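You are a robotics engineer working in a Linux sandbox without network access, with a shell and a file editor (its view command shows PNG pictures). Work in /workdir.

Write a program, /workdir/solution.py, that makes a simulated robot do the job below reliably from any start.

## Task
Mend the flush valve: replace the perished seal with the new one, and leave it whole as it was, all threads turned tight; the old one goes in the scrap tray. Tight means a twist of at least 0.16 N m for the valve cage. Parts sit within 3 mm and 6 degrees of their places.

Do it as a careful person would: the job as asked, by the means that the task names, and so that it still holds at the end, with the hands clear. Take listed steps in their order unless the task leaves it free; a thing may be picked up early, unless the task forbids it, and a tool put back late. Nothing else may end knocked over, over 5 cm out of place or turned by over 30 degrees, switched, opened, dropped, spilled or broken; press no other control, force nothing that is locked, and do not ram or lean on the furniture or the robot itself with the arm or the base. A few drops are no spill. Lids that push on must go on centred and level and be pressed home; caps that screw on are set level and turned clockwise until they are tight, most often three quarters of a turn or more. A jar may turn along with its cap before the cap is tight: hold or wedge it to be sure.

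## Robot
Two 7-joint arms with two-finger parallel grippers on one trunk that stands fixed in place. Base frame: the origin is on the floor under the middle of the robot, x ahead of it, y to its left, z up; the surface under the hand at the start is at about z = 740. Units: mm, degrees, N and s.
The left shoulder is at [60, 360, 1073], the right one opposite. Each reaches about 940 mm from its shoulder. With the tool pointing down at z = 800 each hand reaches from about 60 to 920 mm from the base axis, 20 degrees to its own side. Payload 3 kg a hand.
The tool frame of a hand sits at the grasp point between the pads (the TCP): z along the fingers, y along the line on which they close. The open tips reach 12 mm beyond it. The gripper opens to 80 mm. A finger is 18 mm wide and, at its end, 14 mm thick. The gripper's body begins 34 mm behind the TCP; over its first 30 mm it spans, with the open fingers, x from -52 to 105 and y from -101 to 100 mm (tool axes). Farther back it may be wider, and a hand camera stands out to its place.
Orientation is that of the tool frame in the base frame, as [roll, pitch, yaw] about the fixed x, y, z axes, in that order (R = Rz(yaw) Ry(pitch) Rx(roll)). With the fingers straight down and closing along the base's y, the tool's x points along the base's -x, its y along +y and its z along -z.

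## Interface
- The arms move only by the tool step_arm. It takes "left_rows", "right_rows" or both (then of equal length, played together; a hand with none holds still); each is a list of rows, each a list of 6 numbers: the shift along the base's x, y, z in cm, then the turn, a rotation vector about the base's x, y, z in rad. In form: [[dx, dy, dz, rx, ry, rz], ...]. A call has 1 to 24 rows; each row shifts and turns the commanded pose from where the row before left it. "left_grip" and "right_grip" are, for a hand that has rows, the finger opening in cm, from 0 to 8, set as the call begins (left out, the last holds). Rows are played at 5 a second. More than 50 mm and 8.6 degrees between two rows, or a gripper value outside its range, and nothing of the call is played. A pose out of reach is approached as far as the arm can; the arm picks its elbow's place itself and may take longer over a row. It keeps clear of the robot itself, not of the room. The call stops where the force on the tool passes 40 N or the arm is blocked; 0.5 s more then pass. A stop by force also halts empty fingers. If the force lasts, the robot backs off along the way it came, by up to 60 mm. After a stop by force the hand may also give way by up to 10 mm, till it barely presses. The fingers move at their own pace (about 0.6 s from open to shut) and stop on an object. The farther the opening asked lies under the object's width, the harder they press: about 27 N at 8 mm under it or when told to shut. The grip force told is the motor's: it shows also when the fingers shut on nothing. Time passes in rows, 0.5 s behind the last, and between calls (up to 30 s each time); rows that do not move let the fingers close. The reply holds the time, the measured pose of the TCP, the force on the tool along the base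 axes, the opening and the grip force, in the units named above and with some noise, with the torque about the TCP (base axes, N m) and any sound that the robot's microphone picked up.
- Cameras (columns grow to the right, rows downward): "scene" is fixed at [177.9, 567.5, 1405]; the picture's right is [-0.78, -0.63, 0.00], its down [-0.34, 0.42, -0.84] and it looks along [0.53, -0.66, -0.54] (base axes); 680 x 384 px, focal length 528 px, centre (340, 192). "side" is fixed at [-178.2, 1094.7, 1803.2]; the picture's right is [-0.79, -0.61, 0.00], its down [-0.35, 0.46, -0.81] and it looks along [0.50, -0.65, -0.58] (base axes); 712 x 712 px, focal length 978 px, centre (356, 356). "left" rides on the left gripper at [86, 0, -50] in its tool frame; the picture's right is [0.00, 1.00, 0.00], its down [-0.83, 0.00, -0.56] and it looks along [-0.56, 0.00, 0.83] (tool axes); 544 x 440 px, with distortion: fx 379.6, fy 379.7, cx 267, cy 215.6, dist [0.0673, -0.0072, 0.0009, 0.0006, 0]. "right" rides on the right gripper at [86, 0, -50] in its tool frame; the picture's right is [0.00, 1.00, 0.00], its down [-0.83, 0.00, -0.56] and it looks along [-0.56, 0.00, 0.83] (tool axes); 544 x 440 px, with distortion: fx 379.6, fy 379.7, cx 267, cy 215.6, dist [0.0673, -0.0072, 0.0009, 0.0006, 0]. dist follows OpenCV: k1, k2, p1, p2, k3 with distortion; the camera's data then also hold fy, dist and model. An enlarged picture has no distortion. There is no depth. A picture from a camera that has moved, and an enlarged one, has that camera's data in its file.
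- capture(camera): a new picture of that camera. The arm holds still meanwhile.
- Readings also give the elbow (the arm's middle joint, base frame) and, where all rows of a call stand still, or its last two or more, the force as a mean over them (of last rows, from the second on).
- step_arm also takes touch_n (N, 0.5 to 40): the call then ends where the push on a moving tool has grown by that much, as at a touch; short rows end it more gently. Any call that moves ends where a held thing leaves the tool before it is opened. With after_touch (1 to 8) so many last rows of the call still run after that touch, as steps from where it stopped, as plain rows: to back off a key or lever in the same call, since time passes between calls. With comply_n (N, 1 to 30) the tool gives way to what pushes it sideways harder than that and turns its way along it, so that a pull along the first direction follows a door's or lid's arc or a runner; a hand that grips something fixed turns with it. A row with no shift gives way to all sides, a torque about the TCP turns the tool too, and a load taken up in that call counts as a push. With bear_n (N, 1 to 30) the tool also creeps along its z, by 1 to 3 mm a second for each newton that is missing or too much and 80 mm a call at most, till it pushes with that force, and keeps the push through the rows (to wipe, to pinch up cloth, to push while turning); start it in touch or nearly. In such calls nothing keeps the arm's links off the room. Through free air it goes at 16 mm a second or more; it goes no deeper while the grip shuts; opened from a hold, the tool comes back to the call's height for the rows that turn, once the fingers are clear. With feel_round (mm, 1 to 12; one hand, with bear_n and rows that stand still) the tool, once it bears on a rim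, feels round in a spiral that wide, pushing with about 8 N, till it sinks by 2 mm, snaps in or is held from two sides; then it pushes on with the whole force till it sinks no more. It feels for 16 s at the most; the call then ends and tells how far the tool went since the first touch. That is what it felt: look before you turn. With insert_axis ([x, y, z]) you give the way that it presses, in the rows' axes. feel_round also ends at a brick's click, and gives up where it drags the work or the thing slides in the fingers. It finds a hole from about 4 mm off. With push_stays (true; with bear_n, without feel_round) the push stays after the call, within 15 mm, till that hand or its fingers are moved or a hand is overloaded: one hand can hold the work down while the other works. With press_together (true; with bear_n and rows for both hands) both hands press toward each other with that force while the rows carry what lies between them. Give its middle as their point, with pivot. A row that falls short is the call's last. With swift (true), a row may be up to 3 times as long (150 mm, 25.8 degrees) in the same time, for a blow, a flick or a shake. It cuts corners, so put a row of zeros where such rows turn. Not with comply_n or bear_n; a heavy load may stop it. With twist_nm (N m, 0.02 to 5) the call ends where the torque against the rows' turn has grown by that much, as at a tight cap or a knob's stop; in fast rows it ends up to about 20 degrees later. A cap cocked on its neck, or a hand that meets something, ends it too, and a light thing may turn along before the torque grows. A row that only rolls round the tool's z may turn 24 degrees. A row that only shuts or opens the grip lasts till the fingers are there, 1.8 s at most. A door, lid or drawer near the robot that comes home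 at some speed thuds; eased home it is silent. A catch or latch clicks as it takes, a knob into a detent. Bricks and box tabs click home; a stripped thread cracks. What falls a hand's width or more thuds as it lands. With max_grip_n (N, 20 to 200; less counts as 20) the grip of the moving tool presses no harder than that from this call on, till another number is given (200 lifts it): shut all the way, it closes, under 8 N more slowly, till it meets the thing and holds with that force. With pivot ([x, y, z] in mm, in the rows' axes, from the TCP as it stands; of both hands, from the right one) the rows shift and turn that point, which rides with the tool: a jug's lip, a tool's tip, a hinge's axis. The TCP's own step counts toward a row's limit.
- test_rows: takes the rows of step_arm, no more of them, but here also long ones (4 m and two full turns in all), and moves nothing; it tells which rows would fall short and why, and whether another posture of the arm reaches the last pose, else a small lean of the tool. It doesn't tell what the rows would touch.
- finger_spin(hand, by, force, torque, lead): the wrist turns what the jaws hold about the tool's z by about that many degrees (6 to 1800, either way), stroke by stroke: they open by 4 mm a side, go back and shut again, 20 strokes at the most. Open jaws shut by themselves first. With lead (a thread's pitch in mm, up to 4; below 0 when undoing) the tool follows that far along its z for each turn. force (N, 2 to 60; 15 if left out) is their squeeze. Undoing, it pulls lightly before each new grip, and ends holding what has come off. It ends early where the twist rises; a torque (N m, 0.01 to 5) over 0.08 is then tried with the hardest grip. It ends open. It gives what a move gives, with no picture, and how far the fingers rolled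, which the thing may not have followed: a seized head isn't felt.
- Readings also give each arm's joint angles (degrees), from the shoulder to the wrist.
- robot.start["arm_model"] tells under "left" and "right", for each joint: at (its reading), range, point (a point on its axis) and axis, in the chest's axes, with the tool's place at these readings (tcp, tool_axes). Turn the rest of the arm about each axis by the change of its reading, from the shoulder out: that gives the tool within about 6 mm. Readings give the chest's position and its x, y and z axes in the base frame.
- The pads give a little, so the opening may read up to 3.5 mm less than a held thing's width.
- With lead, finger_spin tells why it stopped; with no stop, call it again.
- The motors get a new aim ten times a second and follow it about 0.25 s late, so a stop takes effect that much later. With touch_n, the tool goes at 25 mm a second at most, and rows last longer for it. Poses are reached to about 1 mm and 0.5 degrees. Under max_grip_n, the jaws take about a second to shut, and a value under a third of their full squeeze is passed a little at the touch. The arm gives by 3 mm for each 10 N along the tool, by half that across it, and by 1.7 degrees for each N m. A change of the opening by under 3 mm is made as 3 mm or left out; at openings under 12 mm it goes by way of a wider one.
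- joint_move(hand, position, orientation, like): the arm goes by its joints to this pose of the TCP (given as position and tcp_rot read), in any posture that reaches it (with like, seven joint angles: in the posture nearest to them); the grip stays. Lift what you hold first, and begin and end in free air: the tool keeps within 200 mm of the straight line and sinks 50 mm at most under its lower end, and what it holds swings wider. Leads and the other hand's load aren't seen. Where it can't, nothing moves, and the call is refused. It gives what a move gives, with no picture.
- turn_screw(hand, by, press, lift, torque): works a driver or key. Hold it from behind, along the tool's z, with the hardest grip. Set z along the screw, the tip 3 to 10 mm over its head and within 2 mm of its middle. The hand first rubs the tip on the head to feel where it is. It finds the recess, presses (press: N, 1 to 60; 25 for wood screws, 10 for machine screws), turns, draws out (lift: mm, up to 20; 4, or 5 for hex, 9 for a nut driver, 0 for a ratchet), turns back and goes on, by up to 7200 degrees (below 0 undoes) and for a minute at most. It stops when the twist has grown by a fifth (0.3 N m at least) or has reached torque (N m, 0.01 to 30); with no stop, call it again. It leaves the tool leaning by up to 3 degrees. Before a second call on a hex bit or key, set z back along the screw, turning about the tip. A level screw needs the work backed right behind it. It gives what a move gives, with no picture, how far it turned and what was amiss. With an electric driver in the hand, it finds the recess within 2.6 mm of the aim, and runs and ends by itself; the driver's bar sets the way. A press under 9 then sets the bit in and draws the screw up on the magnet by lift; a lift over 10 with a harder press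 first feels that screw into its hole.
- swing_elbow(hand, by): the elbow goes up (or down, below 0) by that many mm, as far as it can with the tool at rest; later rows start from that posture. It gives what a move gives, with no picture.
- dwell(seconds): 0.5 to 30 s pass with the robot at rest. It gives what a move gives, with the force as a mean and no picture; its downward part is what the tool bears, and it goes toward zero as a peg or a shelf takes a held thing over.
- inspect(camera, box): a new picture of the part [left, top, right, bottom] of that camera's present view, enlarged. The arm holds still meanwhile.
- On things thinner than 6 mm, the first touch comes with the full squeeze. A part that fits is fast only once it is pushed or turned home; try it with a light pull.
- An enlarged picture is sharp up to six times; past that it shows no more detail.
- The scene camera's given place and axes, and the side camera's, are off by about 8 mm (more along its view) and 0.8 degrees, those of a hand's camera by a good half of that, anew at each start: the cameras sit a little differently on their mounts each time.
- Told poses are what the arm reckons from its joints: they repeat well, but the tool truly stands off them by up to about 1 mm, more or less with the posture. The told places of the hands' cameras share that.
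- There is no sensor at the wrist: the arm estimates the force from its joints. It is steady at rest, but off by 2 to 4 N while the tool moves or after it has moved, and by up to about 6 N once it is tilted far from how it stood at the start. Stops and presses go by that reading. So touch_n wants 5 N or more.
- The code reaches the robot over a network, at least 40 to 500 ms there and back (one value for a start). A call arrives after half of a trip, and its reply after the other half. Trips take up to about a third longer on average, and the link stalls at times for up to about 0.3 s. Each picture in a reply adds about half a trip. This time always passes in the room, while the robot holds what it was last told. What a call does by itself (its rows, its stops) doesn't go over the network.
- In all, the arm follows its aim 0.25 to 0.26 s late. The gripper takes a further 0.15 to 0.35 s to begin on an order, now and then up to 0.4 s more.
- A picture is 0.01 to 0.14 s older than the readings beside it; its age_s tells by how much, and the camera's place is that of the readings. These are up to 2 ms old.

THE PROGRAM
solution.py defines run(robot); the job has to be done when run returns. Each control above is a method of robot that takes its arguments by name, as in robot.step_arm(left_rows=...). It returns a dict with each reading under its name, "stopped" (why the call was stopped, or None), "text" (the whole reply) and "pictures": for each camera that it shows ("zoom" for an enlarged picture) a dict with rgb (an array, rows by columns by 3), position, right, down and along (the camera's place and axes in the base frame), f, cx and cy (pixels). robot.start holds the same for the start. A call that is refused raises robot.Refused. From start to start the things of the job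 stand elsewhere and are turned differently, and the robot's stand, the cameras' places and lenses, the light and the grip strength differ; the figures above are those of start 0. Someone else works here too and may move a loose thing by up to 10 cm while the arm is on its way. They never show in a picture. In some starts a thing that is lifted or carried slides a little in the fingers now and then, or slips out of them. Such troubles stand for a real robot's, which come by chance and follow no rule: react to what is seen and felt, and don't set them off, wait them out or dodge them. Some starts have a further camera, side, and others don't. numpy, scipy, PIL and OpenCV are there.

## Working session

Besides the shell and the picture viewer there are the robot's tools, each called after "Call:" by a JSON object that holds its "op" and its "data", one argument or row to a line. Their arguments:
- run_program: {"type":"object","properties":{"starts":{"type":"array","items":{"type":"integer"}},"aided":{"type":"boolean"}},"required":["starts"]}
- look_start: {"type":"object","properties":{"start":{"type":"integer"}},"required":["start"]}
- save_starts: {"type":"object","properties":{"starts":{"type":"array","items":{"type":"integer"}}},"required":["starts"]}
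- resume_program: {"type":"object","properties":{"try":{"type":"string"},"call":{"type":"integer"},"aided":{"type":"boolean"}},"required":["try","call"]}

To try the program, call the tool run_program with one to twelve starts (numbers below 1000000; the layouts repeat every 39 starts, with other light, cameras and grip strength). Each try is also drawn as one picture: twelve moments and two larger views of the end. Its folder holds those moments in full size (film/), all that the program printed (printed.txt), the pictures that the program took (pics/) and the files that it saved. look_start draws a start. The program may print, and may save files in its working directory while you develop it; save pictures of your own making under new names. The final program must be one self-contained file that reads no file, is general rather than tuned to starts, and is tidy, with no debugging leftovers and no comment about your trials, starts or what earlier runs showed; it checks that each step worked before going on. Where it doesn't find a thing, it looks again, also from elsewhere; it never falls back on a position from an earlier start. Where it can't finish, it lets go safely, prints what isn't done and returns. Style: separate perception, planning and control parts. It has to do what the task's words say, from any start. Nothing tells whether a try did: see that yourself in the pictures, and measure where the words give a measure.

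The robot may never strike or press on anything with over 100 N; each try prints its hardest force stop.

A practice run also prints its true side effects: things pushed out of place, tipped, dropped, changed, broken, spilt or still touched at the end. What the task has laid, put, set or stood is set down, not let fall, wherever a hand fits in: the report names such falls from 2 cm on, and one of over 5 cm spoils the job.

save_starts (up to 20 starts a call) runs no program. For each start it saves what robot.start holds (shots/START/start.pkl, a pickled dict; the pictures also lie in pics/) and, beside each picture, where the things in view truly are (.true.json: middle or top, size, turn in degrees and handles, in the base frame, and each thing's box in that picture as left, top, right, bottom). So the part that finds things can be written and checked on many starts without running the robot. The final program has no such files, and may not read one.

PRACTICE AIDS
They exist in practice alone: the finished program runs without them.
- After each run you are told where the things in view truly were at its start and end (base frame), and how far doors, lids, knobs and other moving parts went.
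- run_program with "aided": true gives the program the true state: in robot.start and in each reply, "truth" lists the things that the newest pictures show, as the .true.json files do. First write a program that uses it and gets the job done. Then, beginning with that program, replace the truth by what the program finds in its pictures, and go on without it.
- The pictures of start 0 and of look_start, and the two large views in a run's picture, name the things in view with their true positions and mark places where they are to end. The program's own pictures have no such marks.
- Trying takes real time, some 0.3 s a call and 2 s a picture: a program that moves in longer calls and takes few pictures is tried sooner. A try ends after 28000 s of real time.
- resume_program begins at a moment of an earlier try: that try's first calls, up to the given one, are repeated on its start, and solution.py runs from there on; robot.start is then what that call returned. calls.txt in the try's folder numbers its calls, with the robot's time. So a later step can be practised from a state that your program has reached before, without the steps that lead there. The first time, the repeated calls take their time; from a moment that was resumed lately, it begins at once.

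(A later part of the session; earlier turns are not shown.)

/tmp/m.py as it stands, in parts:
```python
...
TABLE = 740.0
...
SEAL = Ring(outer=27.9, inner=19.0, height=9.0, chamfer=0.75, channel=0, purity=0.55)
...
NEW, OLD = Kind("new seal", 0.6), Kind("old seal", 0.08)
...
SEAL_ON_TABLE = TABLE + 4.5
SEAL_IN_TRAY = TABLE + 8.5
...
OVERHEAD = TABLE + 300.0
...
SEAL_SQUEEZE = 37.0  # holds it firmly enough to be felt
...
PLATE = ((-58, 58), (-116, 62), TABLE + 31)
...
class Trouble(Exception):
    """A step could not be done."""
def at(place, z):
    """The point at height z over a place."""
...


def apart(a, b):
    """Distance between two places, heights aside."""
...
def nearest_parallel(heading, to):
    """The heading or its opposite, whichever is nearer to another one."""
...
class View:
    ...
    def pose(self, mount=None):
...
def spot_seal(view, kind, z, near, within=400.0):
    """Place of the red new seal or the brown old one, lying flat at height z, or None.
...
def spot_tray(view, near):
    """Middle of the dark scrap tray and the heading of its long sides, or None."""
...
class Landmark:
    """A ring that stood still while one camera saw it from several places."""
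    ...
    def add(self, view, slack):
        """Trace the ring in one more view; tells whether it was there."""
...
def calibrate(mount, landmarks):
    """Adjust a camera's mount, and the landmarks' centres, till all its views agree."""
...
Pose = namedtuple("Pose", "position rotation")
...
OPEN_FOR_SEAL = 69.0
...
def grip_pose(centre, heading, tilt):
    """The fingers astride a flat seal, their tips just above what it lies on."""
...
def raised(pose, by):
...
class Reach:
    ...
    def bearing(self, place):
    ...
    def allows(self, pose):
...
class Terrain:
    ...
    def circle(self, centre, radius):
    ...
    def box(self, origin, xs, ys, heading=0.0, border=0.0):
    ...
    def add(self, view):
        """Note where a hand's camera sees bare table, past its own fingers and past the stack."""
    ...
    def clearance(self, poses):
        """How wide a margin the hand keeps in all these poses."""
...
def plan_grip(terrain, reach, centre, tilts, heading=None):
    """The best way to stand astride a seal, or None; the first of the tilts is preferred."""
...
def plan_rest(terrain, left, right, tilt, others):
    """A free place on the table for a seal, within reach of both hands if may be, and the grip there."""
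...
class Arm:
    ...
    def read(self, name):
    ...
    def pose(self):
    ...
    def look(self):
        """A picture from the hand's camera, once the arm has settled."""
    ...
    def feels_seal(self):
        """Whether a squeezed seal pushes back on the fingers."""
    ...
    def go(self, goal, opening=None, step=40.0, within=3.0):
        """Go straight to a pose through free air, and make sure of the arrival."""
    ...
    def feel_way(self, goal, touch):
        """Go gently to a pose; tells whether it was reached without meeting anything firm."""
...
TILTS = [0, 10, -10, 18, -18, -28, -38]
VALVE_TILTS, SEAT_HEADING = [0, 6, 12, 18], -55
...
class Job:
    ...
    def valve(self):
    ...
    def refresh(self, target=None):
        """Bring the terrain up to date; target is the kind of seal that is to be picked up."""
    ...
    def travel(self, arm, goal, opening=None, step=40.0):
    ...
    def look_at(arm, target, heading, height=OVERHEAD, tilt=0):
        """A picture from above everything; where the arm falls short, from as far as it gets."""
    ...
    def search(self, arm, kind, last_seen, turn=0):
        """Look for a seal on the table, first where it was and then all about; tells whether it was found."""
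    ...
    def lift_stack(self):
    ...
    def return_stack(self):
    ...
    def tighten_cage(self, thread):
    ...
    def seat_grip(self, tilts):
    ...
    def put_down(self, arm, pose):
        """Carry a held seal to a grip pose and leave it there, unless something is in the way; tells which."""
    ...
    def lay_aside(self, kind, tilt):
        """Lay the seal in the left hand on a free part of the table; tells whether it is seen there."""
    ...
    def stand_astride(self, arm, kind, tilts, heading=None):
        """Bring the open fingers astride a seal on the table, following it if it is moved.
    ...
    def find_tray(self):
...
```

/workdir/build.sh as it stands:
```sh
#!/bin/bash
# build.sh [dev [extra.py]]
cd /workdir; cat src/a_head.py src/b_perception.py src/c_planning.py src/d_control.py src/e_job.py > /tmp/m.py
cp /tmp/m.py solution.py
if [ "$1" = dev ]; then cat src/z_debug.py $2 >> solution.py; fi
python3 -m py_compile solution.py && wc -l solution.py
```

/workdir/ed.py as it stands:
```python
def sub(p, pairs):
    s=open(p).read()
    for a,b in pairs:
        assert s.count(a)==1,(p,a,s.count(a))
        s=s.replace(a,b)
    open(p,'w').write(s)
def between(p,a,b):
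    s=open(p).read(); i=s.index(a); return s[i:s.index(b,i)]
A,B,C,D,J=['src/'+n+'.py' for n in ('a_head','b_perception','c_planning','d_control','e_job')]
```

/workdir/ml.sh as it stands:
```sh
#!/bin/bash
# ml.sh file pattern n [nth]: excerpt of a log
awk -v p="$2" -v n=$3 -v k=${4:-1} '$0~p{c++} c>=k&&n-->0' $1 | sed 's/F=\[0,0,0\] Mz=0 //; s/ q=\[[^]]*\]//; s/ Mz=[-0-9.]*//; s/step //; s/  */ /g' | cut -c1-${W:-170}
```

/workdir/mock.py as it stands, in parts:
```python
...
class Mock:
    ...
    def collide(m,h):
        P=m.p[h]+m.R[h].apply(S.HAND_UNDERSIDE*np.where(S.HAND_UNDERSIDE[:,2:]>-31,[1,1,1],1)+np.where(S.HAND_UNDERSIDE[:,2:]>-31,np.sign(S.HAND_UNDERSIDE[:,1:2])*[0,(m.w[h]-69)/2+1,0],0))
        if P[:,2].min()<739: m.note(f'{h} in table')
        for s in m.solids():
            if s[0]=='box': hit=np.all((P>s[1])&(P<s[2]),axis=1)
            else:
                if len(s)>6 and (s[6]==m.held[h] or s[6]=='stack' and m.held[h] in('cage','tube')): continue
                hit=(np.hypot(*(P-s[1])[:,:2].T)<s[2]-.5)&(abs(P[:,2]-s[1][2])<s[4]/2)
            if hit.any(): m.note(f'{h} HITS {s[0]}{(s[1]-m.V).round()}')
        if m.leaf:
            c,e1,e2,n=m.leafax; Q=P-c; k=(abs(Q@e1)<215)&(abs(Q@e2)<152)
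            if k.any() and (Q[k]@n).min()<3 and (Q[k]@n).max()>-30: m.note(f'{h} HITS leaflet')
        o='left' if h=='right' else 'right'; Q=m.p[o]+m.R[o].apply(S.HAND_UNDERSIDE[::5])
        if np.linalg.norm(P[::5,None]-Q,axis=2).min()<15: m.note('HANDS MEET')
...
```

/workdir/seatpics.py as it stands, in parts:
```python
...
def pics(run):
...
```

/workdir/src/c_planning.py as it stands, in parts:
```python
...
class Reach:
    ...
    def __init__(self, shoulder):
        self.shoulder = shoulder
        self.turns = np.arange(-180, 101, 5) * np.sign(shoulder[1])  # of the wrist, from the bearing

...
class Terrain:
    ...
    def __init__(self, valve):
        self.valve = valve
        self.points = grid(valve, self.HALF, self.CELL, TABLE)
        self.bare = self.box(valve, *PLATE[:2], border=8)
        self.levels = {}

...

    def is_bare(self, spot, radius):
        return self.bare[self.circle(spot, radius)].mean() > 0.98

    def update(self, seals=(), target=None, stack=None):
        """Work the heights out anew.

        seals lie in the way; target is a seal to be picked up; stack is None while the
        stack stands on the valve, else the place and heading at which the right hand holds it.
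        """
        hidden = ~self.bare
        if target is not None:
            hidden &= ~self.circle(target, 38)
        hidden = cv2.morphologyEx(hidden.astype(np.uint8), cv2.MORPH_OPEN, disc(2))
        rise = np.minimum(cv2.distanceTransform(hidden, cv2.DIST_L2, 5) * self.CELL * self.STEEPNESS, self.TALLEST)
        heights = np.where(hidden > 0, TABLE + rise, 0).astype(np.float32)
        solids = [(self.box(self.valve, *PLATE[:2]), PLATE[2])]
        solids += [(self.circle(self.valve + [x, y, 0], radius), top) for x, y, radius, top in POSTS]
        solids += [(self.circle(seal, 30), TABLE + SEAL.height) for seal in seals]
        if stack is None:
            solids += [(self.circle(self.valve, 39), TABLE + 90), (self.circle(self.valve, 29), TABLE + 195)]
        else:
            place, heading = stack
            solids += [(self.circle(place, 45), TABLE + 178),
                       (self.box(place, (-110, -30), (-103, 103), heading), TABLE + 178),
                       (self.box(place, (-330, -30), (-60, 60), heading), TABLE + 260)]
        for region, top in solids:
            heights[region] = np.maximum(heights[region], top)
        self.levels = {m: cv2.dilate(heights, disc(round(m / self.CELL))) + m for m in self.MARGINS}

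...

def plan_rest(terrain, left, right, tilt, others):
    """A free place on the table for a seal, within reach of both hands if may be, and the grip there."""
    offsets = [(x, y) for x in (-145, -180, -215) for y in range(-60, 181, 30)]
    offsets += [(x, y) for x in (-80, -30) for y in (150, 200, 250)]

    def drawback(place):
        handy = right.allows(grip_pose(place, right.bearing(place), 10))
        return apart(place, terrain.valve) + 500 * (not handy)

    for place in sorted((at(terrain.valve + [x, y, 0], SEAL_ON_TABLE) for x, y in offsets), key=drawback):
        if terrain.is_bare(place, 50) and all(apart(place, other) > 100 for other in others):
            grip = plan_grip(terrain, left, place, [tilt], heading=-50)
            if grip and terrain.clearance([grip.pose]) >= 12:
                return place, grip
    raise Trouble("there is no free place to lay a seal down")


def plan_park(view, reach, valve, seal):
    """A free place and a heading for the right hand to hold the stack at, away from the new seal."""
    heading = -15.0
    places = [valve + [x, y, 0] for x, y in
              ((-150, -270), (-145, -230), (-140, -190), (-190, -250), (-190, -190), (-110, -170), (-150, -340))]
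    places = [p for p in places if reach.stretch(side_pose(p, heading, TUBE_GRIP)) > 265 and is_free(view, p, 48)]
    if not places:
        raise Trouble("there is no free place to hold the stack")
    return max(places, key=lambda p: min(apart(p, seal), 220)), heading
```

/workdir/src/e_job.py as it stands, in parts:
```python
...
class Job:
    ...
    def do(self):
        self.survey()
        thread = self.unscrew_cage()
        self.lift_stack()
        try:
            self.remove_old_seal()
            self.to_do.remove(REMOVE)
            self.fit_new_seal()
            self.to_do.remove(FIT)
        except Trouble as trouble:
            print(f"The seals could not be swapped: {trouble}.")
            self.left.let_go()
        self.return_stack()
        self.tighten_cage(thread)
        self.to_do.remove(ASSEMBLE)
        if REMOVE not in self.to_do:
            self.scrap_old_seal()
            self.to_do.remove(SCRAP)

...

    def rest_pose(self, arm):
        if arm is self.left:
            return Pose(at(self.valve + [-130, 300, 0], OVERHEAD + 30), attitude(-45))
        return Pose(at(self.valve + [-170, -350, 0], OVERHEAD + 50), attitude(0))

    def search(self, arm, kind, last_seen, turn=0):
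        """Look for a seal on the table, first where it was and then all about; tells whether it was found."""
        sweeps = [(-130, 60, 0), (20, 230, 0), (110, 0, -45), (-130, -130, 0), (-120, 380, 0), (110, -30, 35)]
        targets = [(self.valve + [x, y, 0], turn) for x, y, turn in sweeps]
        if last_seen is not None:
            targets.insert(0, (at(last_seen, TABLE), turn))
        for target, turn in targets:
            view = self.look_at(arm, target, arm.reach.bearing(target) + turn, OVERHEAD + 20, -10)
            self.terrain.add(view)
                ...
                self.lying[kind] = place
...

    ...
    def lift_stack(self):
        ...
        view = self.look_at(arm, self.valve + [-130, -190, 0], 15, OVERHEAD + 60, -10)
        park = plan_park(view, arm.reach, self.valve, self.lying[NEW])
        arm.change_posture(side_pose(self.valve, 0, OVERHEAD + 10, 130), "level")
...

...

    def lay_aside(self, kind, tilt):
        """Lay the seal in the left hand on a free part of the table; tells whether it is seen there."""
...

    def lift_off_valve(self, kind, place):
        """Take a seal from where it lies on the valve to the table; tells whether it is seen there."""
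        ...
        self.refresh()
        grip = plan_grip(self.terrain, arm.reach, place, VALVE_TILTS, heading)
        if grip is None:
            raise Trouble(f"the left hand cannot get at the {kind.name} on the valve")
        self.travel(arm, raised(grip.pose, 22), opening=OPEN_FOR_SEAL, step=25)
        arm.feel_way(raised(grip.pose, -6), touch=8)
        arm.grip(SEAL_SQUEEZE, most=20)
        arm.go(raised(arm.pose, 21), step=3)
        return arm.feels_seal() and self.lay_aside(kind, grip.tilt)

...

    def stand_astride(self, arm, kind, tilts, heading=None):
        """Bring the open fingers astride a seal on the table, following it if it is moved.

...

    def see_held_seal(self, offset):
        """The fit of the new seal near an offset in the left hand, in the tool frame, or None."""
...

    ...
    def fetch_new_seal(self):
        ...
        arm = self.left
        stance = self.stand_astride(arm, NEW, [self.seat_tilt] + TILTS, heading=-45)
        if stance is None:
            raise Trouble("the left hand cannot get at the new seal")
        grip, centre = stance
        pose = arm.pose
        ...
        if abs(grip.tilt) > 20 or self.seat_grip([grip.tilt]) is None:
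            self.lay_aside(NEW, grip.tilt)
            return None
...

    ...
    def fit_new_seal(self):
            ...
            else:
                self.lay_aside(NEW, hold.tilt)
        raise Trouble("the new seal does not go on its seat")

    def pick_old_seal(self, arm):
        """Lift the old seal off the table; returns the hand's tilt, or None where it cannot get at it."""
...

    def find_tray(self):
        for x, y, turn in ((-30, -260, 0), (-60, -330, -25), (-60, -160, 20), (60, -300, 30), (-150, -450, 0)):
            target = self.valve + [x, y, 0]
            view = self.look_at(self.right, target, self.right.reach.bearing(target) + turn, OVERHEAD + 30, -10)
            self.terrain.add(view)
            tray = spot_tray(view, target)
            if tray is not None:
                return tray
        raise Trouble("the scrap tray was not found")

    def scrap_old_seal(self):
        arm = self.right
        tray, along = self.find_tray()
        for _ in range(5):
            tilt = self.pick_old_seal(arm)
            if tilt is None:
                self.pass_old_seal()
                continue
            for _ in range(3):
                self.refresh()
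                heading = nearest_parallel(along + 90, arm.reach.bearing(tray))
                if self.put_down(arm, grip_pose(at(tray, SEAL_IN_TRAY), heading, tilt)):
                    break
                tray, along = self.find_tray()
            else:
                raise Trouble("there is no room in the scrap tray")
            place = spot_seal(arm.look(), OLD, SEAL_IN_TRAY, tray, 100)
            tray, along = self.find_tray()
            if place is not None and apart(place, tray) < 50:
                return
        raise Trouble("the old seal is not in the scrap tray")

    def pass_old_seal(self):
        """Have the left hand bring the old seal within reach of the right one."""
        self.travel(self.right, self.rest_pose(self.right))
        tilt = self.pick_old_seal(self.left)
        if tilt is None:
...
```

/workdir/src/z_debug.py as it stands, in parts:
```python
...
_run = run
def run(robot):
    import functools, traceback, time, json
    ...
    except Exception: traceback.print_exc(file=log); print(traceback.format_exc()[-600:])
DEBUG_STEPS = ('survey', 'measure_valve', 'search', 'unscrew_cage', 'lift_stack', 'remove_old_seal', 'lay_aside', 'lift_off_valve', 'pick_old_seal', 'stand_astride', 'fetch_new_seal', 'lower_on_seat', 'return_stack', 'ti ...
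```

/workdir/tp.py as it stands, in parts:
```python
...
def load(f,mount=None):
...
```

```bash
cd /workdir && export OMP_NUM_THREADS=1 OPENBLAS_NUM_THREADS=1; grep -n "==\|->" /tmp/mock/23/log.txt | sed -n '/fetch_new/,/return_stack/p' | cut -c1-130 | head -30; python3 -W error::RuntimeWarning mock.py 7 drop:old:760:1 move:tray:0:-60:50 2>&1 | tail -12 | cut -c1-200; python3 mock.py 7 drop:old:760:1 move:tray:0:-60:50 >/dev/null 2>&1;  W=120 ./ml.sh /tmp/mock/7/log.txt "scrap_old" 80 | grep -v "^\[.*\] [0-9.]* r n[0-9] g69" | cut -c1-110
```

```text
130:== fetch_new_seal (call 95, t=169.5)
131:== stand_astride (call 95, t=169.5)
132:   -> plan_grip: G[742.61 -88.21 754.89]h-73t18
137:   -> spot_seal: [ 799.38 -133.29  744.5 ]
138:   -> plan_grip: None
139:== search (call 100, t=175.5)
143:   -> spot_seal: [ 802.98 -136.29  744.5 ]
144:   -> fit_ring: F[ 803.1  -139.78  744.26]lean0.0e0.44
145:   -> search: True
146:   -> plan_grip: None
147:== search (call 104, t=180.3)
150:   -> spot_seal: [ 799.31 -140.12  744.5 ]
151:   -> fit_ring: F[ 803.82 -138.69  744.1 ]lean0.0e0.42
152:   -> search: True
153:   -> plan_grip: None
155:== return_stack (call 108, t=185.5)
7 OK 237c 393s  left HITS cyl[ 0.  0. 28.]@86; event move:tray:0:-60:50@184; old fell 16@185; event drop:old:760:1@185; HANDS MEET@209
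== scrap_old_seal (call 176, t=320.3)
== find_tray (call 176, t=320.3)
[177] 321.7 r n3 p=[630.6,-334.5,1070.0] h=2.6 tl=10.0 w=80.0/0 
[179] 322.5 capt r n0 p=[630.6,-334.5,1070.0] h=2.6 tl=10.0 w=80.0/0 
 -> spot_tray: ([ 737.04 -340.03 740. ],90.00)
 -> find_tray: ([ 737.04 -340.03 740. ],90.00)
== pick_old_seal (call 179, t=322.5)
== stand_astride (call 179, t=322.5)
 -> plan_grip: G[614.01 -69.01 752.7 ]h28t0
[182] 325.9 capt r n0 p=[614.0,-69.0,832.7] h=27.7 tl=0.0 w=69.0/0 
 -> spot_seal: [614.41 -70.21 744.5 ]
[183] 327.7 r n5 p=[614.4,-70.2,768.7] h=27.7 tl=0.0 w=69.0/0 
[184] 329.5 r n5 p=[614.5,-70.2,752.7] h=27.7 tl=0.0 w=69.0/0 
 -> stand_astride: (G[614.01 -69.01 752.7 ]h28t0,[614.41 -70.21 744.5 ])
[185] 330.5 r n1 g37.0 p=[614.5,-70.2,752.7] h=27.7 tl=0.0 w=37.0/27 
[186] 332.1 r n4 p=[614.5,-70.2,770.7] h=27.7 tl=0.0 w=37.0/0 
== stand_astride (call 187, t=333.1)
 -> plan_grip: G[614.41 -70.21 752.7 ]h28t0
[190] 335.1 capt r n0 p=[614.4,-70.2,832.7] h=27.6 tl=0.0 w=69.0/0 
 -> spot_seal: [614.07 -70.54 744.5 ]
[191] 336.9 r n5 p=[614.0,-70.6,768.7] h=27.6 tl=0.0 w=69.0/0 
[192] 338.7 r n5 p=[614.1,-70.5,752.7] h=27.6 tl=0.0 w=69.0/0 
 -> stand_astride: (G[614.41 -70.21 752.7 ]h28t0,[614.07 -70.54 744.5 ])
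[193] 339.7 r n1 g37.0 p=[614.1,-70.5,752.7] h=27.6 tl=0.0 w=37.0/27 
[194] 341.3 r n4 p=[614.1,-70.5,770.7] h=27.6 tl=0.0 w=37.0/27 
 -> pick_old_seal: 0
[195] 342.9 r n4 p=[614.1,-70.5,870.0] h=27.6 tl=0.0 w=37.0/27 
[196] 346.1 r n12 p=[737.0,-340.0,870.0] h=0.0 tl=0.0 w=37.0/27 
[197] 347.7 r n4 p=[737.1,-340.1,786.7] h=-0.0 tl=0.0 w=37.0/27 
[198] 350.1 r n8 p=[737.0,-340.0,757.7] h=-0.0 tl=0.0 w=37.0/27 
[199] 351.1 r n1 g64.0 p=[737.0,-340.0,757.7] h=-0.0 tl=0.0 w=64.0/0 
[200] 352.7 r n4 p=[737.1,-340.0,836.7] h=0.0 tl=0.0 w=64.0/0 
 -> put_down: True
[202] 353.5 capt r n0 p=[737.1,-340.0,836.7] h=0.0 tl=0.0 w=64.0/0 
 -> spot_seal: [ 735.71 -339.36 748.5 ]
== find_tray (call 202, t=353.5)
[203] 355.5 r n6 p=[737.1,-340.0,1040.0] h=0.0 tl=0.0 w=64.0/0 
[204] 356.9 r n3 p=[630.6,-334.5,1070.0] h=2.6 tl=10.0 w=64.0/0 
[206] 357.7 capt r n0 p=[630.6,-334.5,1070.0] h=2.6 tl=10.0 w=64.0/0 
 -> spot_tray: ([ 679.04 -294.03 740. ],90.00)
 -> find_tray: ([ 679.04 -294.03 740. ],90.00)
== pick_old_seal (call 206, t=357.7)
== stand_astride (call 206, t=357.7)
== search (call 206, t=357.7)
[207] 360.1 r n8 p=[548.9,-59.8,1060.0] h=31.5 tl=10.0 w=64.0/0 
[209] 360.9 capt r n0 p=[548.9,-59.8,1060.0] h=31.5 tl=10.0 w=64.0/0 
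 -> spot_seal: None
[210] 362.5 r n4 p=[647.4,64.2,1060.0] h=35.8 tl=0.0 w=64.0/0 
[212] 363.3 capt r n0 p=[647.4,64.2,1060.0] h=35.8 tl=0.0 w=64.0/0 
 -> spot_seal: None
[213] 365.7 r n8 p=[722.1,-0.0,1060.0] h=-25.3 tl=0.0 w=64.0/0 
[215] 366.5 capt r n0 p=[722.1,-0.0,1060.0] h=-25.3 tl=0.0 w=64.0/0 
 -> spot_seal: [ 739.24 -333.63 744.5 ]
 -> search: True
 -> plan_grip: G[ 739.24 -333.63 752.7 ]h-18t0
[216] 369.5 r n11 g69.0 p=[739.3,-333.7,835.0] h=-17.8 tl=0.0 w=69.0/0 
[219] 371.3 capt r n0 p=[739.2,-333.6,832.7] h=-17.8 tl=0.0 w=69.0/0 
 -> spot_seal: [ 738.04 -340.03 744.5 ]
[220] 373.1 r n5 p=[738.0,-340.0,768.7] h=-17.8 tl=0.0 w=69.0/0 
[221] 374.9 r n5 p=[738.1,-340.1,752.7] h=-17.8 tl=0.0 w=69.0/0 
 -> stand_astride: (G[ 739.24 -333.63 752.7 ]h-18t0,[ 738.04 -340.03 744.5 ])
[222] 375.9 r n1 g37.0 p=[738.1,-340.1,752.7] h=-17.8 tl=0.0 w=37.0/27 
[223] 377.5 r n4 p=[738.1,-340.1,770.7] h=-17.8 tl=0.0 w=37.0/27 
 -> pick_old_seal: 0
[224] 378.9 r n3 p=[738.1,-340.1,835.0] h=-17.8 tl=0.0 w=37.0/27 
[225] 380.3 r n3 p=[679.0,-294.0,835.0] h=-0.0 tl=0.0 w=37.0/27 
[226] 381.5 r n2 p=[679.1,-294.0,786.7] h=0.0 tl=0.0 w=37.0/27 
[227] 383.9 r n8 p=[679.0,-294.0,757.7] h=-0.0 tl=0.0 w=37.0/27 
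[228] 384.9 r n1 g64.0 p=[679.0,-294.0,757.7] h=-0.0 tl=0.0 w=64.0/0 
[229] 386.5 r n4 p=[679.0,-294.1,836.7] h=0.0 tl=0.0 w=64.0/0 
 -> put_down: True
[231] 387.3 capt r n0 p=[679.0,-294.1,836.7] h=0.0 tl=0.0 w=64.0/0 
 -> spot_seal: [ 677.44 -294.03 748.5 ]
== find_tray (call 231, t=387.3)
[232] 389.3 r n6 p=[679.0,-294.1,1040.0] h=0.0 tl=0.0 w=64.0/0 
[233] 390.5 r n2 p=[630.6,-334.4,1070.0] h=2.6 tl=10.0 w=64.0/0 
```

```bash
cd /workdir && python3 - <<'E'
from ed import *
sub(C,[("""        self.bare = self.box(valve, *PLATE[:2], border=8)
""","""        self.bare = np.zeros(self.points.shape[:2], bool)
"""),
("""    def is_bare(self, spot, radius):""","""    def forget(self, spot, radius):
        \"\"\"Take a part of the table as unknown, after something has moved there.\"\"\"
        self.bare &= ~self.circle(spot, radius)

    def is_bare(self, spot, radius):"""),
("        hidden = ~self.bare\n","        hidden = ~self.bare & ~self.box(self.valve, *PLATE[:2], border=8)\n"),
(between(C,"def plan_rest","def plan_park"),'''def plan_rest(terrain, reach, other_reach, tilt, seals):
    """A free place on the table for a seal, within reach of the other hand too if may be, and the grip there."""
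    offsets = [(x, y) for x in (-145, -180, -215) for y in range(-60, 181, 30)]
    offsets += [(x, y) for x in (-80, -30) for y in (150, 200, 250)]

    def drawback(place):
        handy = other_reach.allows(grip_pose(place, other_reach.bearing(place), 10))
        return apart(place, terrain.valve) + 500 * (not handy)

    for place in sorted((at(terrain.valve + [x, y, 0], SEAL_ON_TABLE) for x, y in offsets), key=drawback):
        if terrain.is_bare(place, 50) and all(apart(place, seal) > 100 for seal in seals):
            grip = plan_grip(terrain, reach, place, [tilt], heading=-50 * reach.side)
            if grip and terrain.clearance([grip.pose]) >= 12:
                return place, grip
    raise Trouble("there is no free place to lay a seal down")


'''),
("""def plan_park(view, reach, valve, seal):
    \"\"\"A free place and a heading for the right hand to hold the stack at, away from the new seal.\"\"\"""",
"""def plan_park(view, reach, valve, seals):
    \"\"\"A free place and a heading for the right hand to hold the stack at, away from the seals.\"\"\""""),
("key=lambda p: min(apart(p, seal), 220)), heading","key=lambda p: min([220] + [apart(p, seal) for seal in seals])), heading"),
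("""        self.shoulder = shoulder
        self.turns = np.arange(-180, 101, 5) * np.sign(shoulder[1])""","""        self.shoulder, self.side = shoulder, np.sign(shoulder[1])
        self.turns = np.arange(-180, 101, 5) * self.side"""),
])
sub(J,[
("""        self.return_stack()
        self.tighten_cage(thread)
""","""        if self.parked:
            self.return_stack()
        self.tighten_cage(thread)
"""),
("""        targets = [(self.valve + [x, y, 0], turn) for x, y, turn in sweeps]
""","""        side = arm.reach.side
        targets = [(self.valve + [x, side * y, 0], side * turn) for x, y, turn in sweeps]
"""),
("self.valve, self.lying[NEW])","self.valve, self.lying.values())"),
(between(J,"    def lay_aside","    def lift_off_valve"),'''    def lay_aside(self, arm, kind, tilt):
        """Lay a held seal on a free part of the table; tells whether it is seen there."""
        for _ in range(3):
            self.refresh()
            place, grip = plan_rest(self.terrain, arm.reach, self.other(arm).reach, tilt, self.lying.values())
            if self.put_down(arm, grip.pose):
                break
            self.terrain.forget(place, 40)
        else:
            raise Trouble("things lie where the table was free")
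        place = spot_seal(arm.look(), kind, SEAL_ON_TABLE, place, 100)
        if place is not None:
            self.lying[kind] = place
        return place is not None

'''),
("""    def rest_pose(self, arm):""","""    def other(self, arm):
        return self.right if arm is self.left else self.left

    def rest_pose(self, arm):"""),
("""        grip = plan_grip(self.terrain, arm.reach, place, VALVE_TILTS, heading)
        if grip is None:
            raise Trouble(f"the left hand cannot get at the {kind.name} on the valve")
        self.travel(arm, raised(grip.pose, 22), opening=OPEN_FOR_SEAL, step=25)
""","""        grip = plan_grip(self.terrain, arm.reach, place, VALVE_TILTS, heading) or self.seat_grip([self.seat_tilt])
        self.travel(arm, raised(grip.pose, 22), opening=78, step=25)
"""),
("self.lay_aside(kind, grip.tilt)","self.lay_aside(arm, kind, grip.tilt)"),
(between(J,"    def stand_astride","    def see_held_seal"),'''    def stand_astride(self, arm, kind, tilts, heading=None, exact=False):
        """Bring the open fingers astride a seal on the table, following it if it is moved.

        Returns the grip and the seal's middle, or None where this hand cannot find it or get at it.
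        With exact, the left hand measures the new seal in the same terms as the valve.
        """
        last_seen, turns = self.lying.get(kind), [0, -50, 50]
        for _ in range(10):
            if kind not in self.lying and not self.search(arm, kind, last_seen, turns[0]):
                return None
            last_seen = self.lying[kind]
            self.refresh(target=kind)
            grip = plan_grip(self.terrain, arm.reach, last_seen, tilts, heading)
            if grip is None and len(turns) == 1:
                return None
            del self.lying[kind]
            if grip is None:
                del turns[0]
                continue
            self.travel(arm, raised(grip.pose, 80), opening=OPEN_FOR_SEAL)
            above = arm.look()
            place = spot_seal(above, kind, SEAL_ON_TABLE, last_seen, 130)
            if place is None:
                continue
            if apart(place, last_seen) > 7:
                self.lying[kind] = place
                continue
            mark = Landmark(SEAL, place)
            if exact and mark.add(above, slack=6):
                calibrate(arm.mount, [self.stop_ring, mark])
            down = Pose(at(mark.centre, grip.pose.position[2]), grip.pose.rotation)
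            arm.go(raised(down, 30), step=16)
            if not arm.feel_way(down, touch=7):
                self.terrain.forget(place, 90)
            elif not exact:
                return grip, place
            elif mark.outlines and mark.add(arm.look(), slack=3):
                calibrate(arm.mount, [self.stop_ring, mark])
                return grip, mark.centre
            arm.go(raised(down, 80))
        return None

    def pick_seal(self, arm, kind):
        """Squeeze a seal and lift it off the table; returns the hand's tilt, or None where it cannot."""
        for _ in range(4):
            stance = self.stand_astride(arm, kind, TILTS)
            if stance is None:
                break
            grip, place = stance
            arm.grip(SEAL_SQUEEZE)
            arm.go(raised(arm.pose, 18), step=6, within=6)
            if arm.feels_seal():
                return grip.tilt
            arm.grip(OPEN_FOR_SEAL)
            self.lying[kind] = place
        return None

    def pass_seal(self, arm, kind):
        """Have one hand bring a seal within reach of the other."""
        self.travel(self.other(arm), self.rest_pose(self.other(arm)))
        tilt = self.pick_seal(arm, kind)
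        if tilt is None:
            raise Trouble(f"neither hand finds a way to the {kind.name}")
        self.lay_aside(arm, kind, tilt)
        self.travel(arm, self.rest_pose(arm))

'''),
("""heading=-45)
        if stance is None:
            raise Trouble("the left hand cannot get at the new seal")
""","""heading=-45, exact=True)
        if stance is None:
            self.return_stack()
            self.pass_seal(self.right, NEW)
            self.lift_stack()
            return None
"""),
("self.lay_aside(NEW, grip.tilt)","self.lay_aside(arm, NEW, grip.tilt)"),
("self.lay_aside(NEW, hold.tilt)","self.lay_aside(arm, NEW, hold.tilt)"),
(between(J,"    def pick_old_seal","def run(robot)"),'''    def find_tray(self):
        """The scrap tray's middle, the heading of its long sides, and whether the old seal shows in it."""
        for x, y, turn in ((-30, -260, 0), (-60, -330, -25), (-60, -160, 20), (60, -300, 30), (-150, -450, 0)):
            target = self.valve + [x, y, 0]
            view = self.look_at(self.right, target, self.right.reach.bearing(target) + turn, OVERHEAD + 30, -10)
            tray = spot_tray(view, target)
            if tray is not None:
                self.terrain.forget(tray[0], 80)
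                self.terrain.add(view)
                return *tray, spot_seal(view, OLD, SEAL_IN_TRAY, tray[0], 42) is not None
        raise Trouble("the scrap tray was not found")

    def scrap_old_seal(self):
        arm = self.right
        tray, along, _ = self.find_tray()
        for _ in range(5):
            tilt = self.pick_seal(arm, OLD)
            if tilt is None:
                self.pass_seal(self.left, OLD)
                continue
            for _ in range(3):
                self.refresh()
                heading = nearest_parallel(along + 90, arm.reach.bearing(tray))
                if self.put_down(arm, grip_pose(at(tray, SEAL_IN_TRAY), heading, tilt)):
                    break
                tray, along, _ = self.find_tray()
            else:
                raise Trouble("there is no room in the scrap tray")
            place = spot_seal(arm.look(), OLD, SEAL_IN_TRAY, tray, 100)
            tray, along, filled = self.find_tray()
            if filled or place is not None and apart(place, tray) < 42:
                return
        raise Trouble("the old seal is not in the scrap tray")


'''),
])
s=open('src/z_debug.py').read().replace("'pick_old_seal'","'pick_seal'").replace("'pass_old_seal'","'pass_seal'"); open('src/z_debug.py','w').write(s)
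sub('mock.py',[("if hit.any(): m.note","if hit.any() and not (s[0]=='cyl' and s[2]==22 and m.held[h]): m.note")])
E
./build.sh dev; export OMP_NUM_THREADS=1 OPENBLAS_NUM_THREADS=1; for ev in "askew:old:808:10:8" "drop:old:760:1 move:tray:0:-60:50" "move:new:150:60:-50 slide:tube:6"; do echo "== $ev"; python3 mock.py 0 7 12 23 $ev 2>&1 | cut -c1-260; done
python3 - <<'E'
from seatpics import *
for s in (85,91,99,111):
    P=[c for c in pics(f'runs/020_start{s}') if c[1]=='r']; V=at(P[-1][3]['storing'],TABLE); o=[]
    for f,h,p,st in P[2:]:
        if p[2]>1000:
            v=load(f,st['mountr']); t=spot_tray(v,V+[-30,-260,0]); o.append((f[-13:-10],t and spot_seal(v,OLD,SEAL_IN_TRAY,t[0],42),st['perseal'][:3]))
    print(s,o)
E
```

```text
1497 solution.py
== askew:old:808:10:8
0 OK 209c 366s  event askew:old:808:10:8@86; left HITS cyl[11.  9. 62.]@86
7 FAIL 193c 346s The seals could not be swapped: the old seal does not come off.
Not done: take the old seal out; put the new seal in; lay the old seal in the scrap tray. event askew:old:808:10:8@86; left HITS cyl[11.  9. 62.]@86; left HITS cyl[ 0.  0. 28.]@93
12 OK 210c 368s  event askew:old:808:10:8@86; left HITS cyl[11.  9. 62.]@86
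23 OK 211c 367s  event askew:old:808:10:8@86; left HITS cyl[11.  9. 62.]@86
== drop:old:760:1 move:tray:0:-60:50
0 OK 234c 397s  event move:tray:0:-60:50@185; old fell 16@186; event drop:old:760:1@186; right HITS box[-135. -285.    0.]@218; right HITS box[ -38. -285.    0.]@218
7 OK 230c 392s  event move:tray:0:-60:50@184; old fell 16@185; event drop:old:760:1@185; right HITS box[-135. -285.    0.]@214; right HITS box[ -38. -285.    0.]@214
12 OK 237c 399s  event move:tray:0:-60:50@185; old fell 16@186; event drop:old:760:1@186; right HITS box[-135. -285.    0.]@221
23 OK 236c 401s  event move:tray:0:-60:50@187; old fell 16@188; event drop:old:760:1@188; right HITS box[-135. -285.    0.]@220; right HITS box[ -38. -285.    0.]@220
== move:new:150:60:-50 slide:tube:6
0 OK 204c 357s  event slide:tube:6@78; event move:new:150:60:-50@91; left HITS cyl[-112.   16.    4.]@91
7 OK 207c 359s  event move:new:150:60:-50@22; event slide:tube:6@78
12 OK 203c 354s  event slide:tube:6@78; event move:new:150:60:-50@95
23 OK 265c 453s  event slide:tube:6@78; event move:new:150:60:-50@97; right HITS box[ 200. -560.    0.]@125
85 [('242', None, array([616., -71., 744.])), ('263', array([ 738.9, -343.5,  748.5]), array([ 739., -342.,  748.]))]
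91 [('225', None, array([615., 140., 744.])), ('247', array([ 735.4, -192.2,  748.5]), array([ 736., -192.,  748.]))]
99 [('233', None, array([514., 131., 744.])), ('255', array([ 636.7, -144.5,  748.5]), array([ 638., -142.,  748.]))]
111 [('249', None, array([515., -70., 744.])), ('270', array([ 637.3, -340.8,  748.5]), array([ 637., -341.,  748.]))]
```

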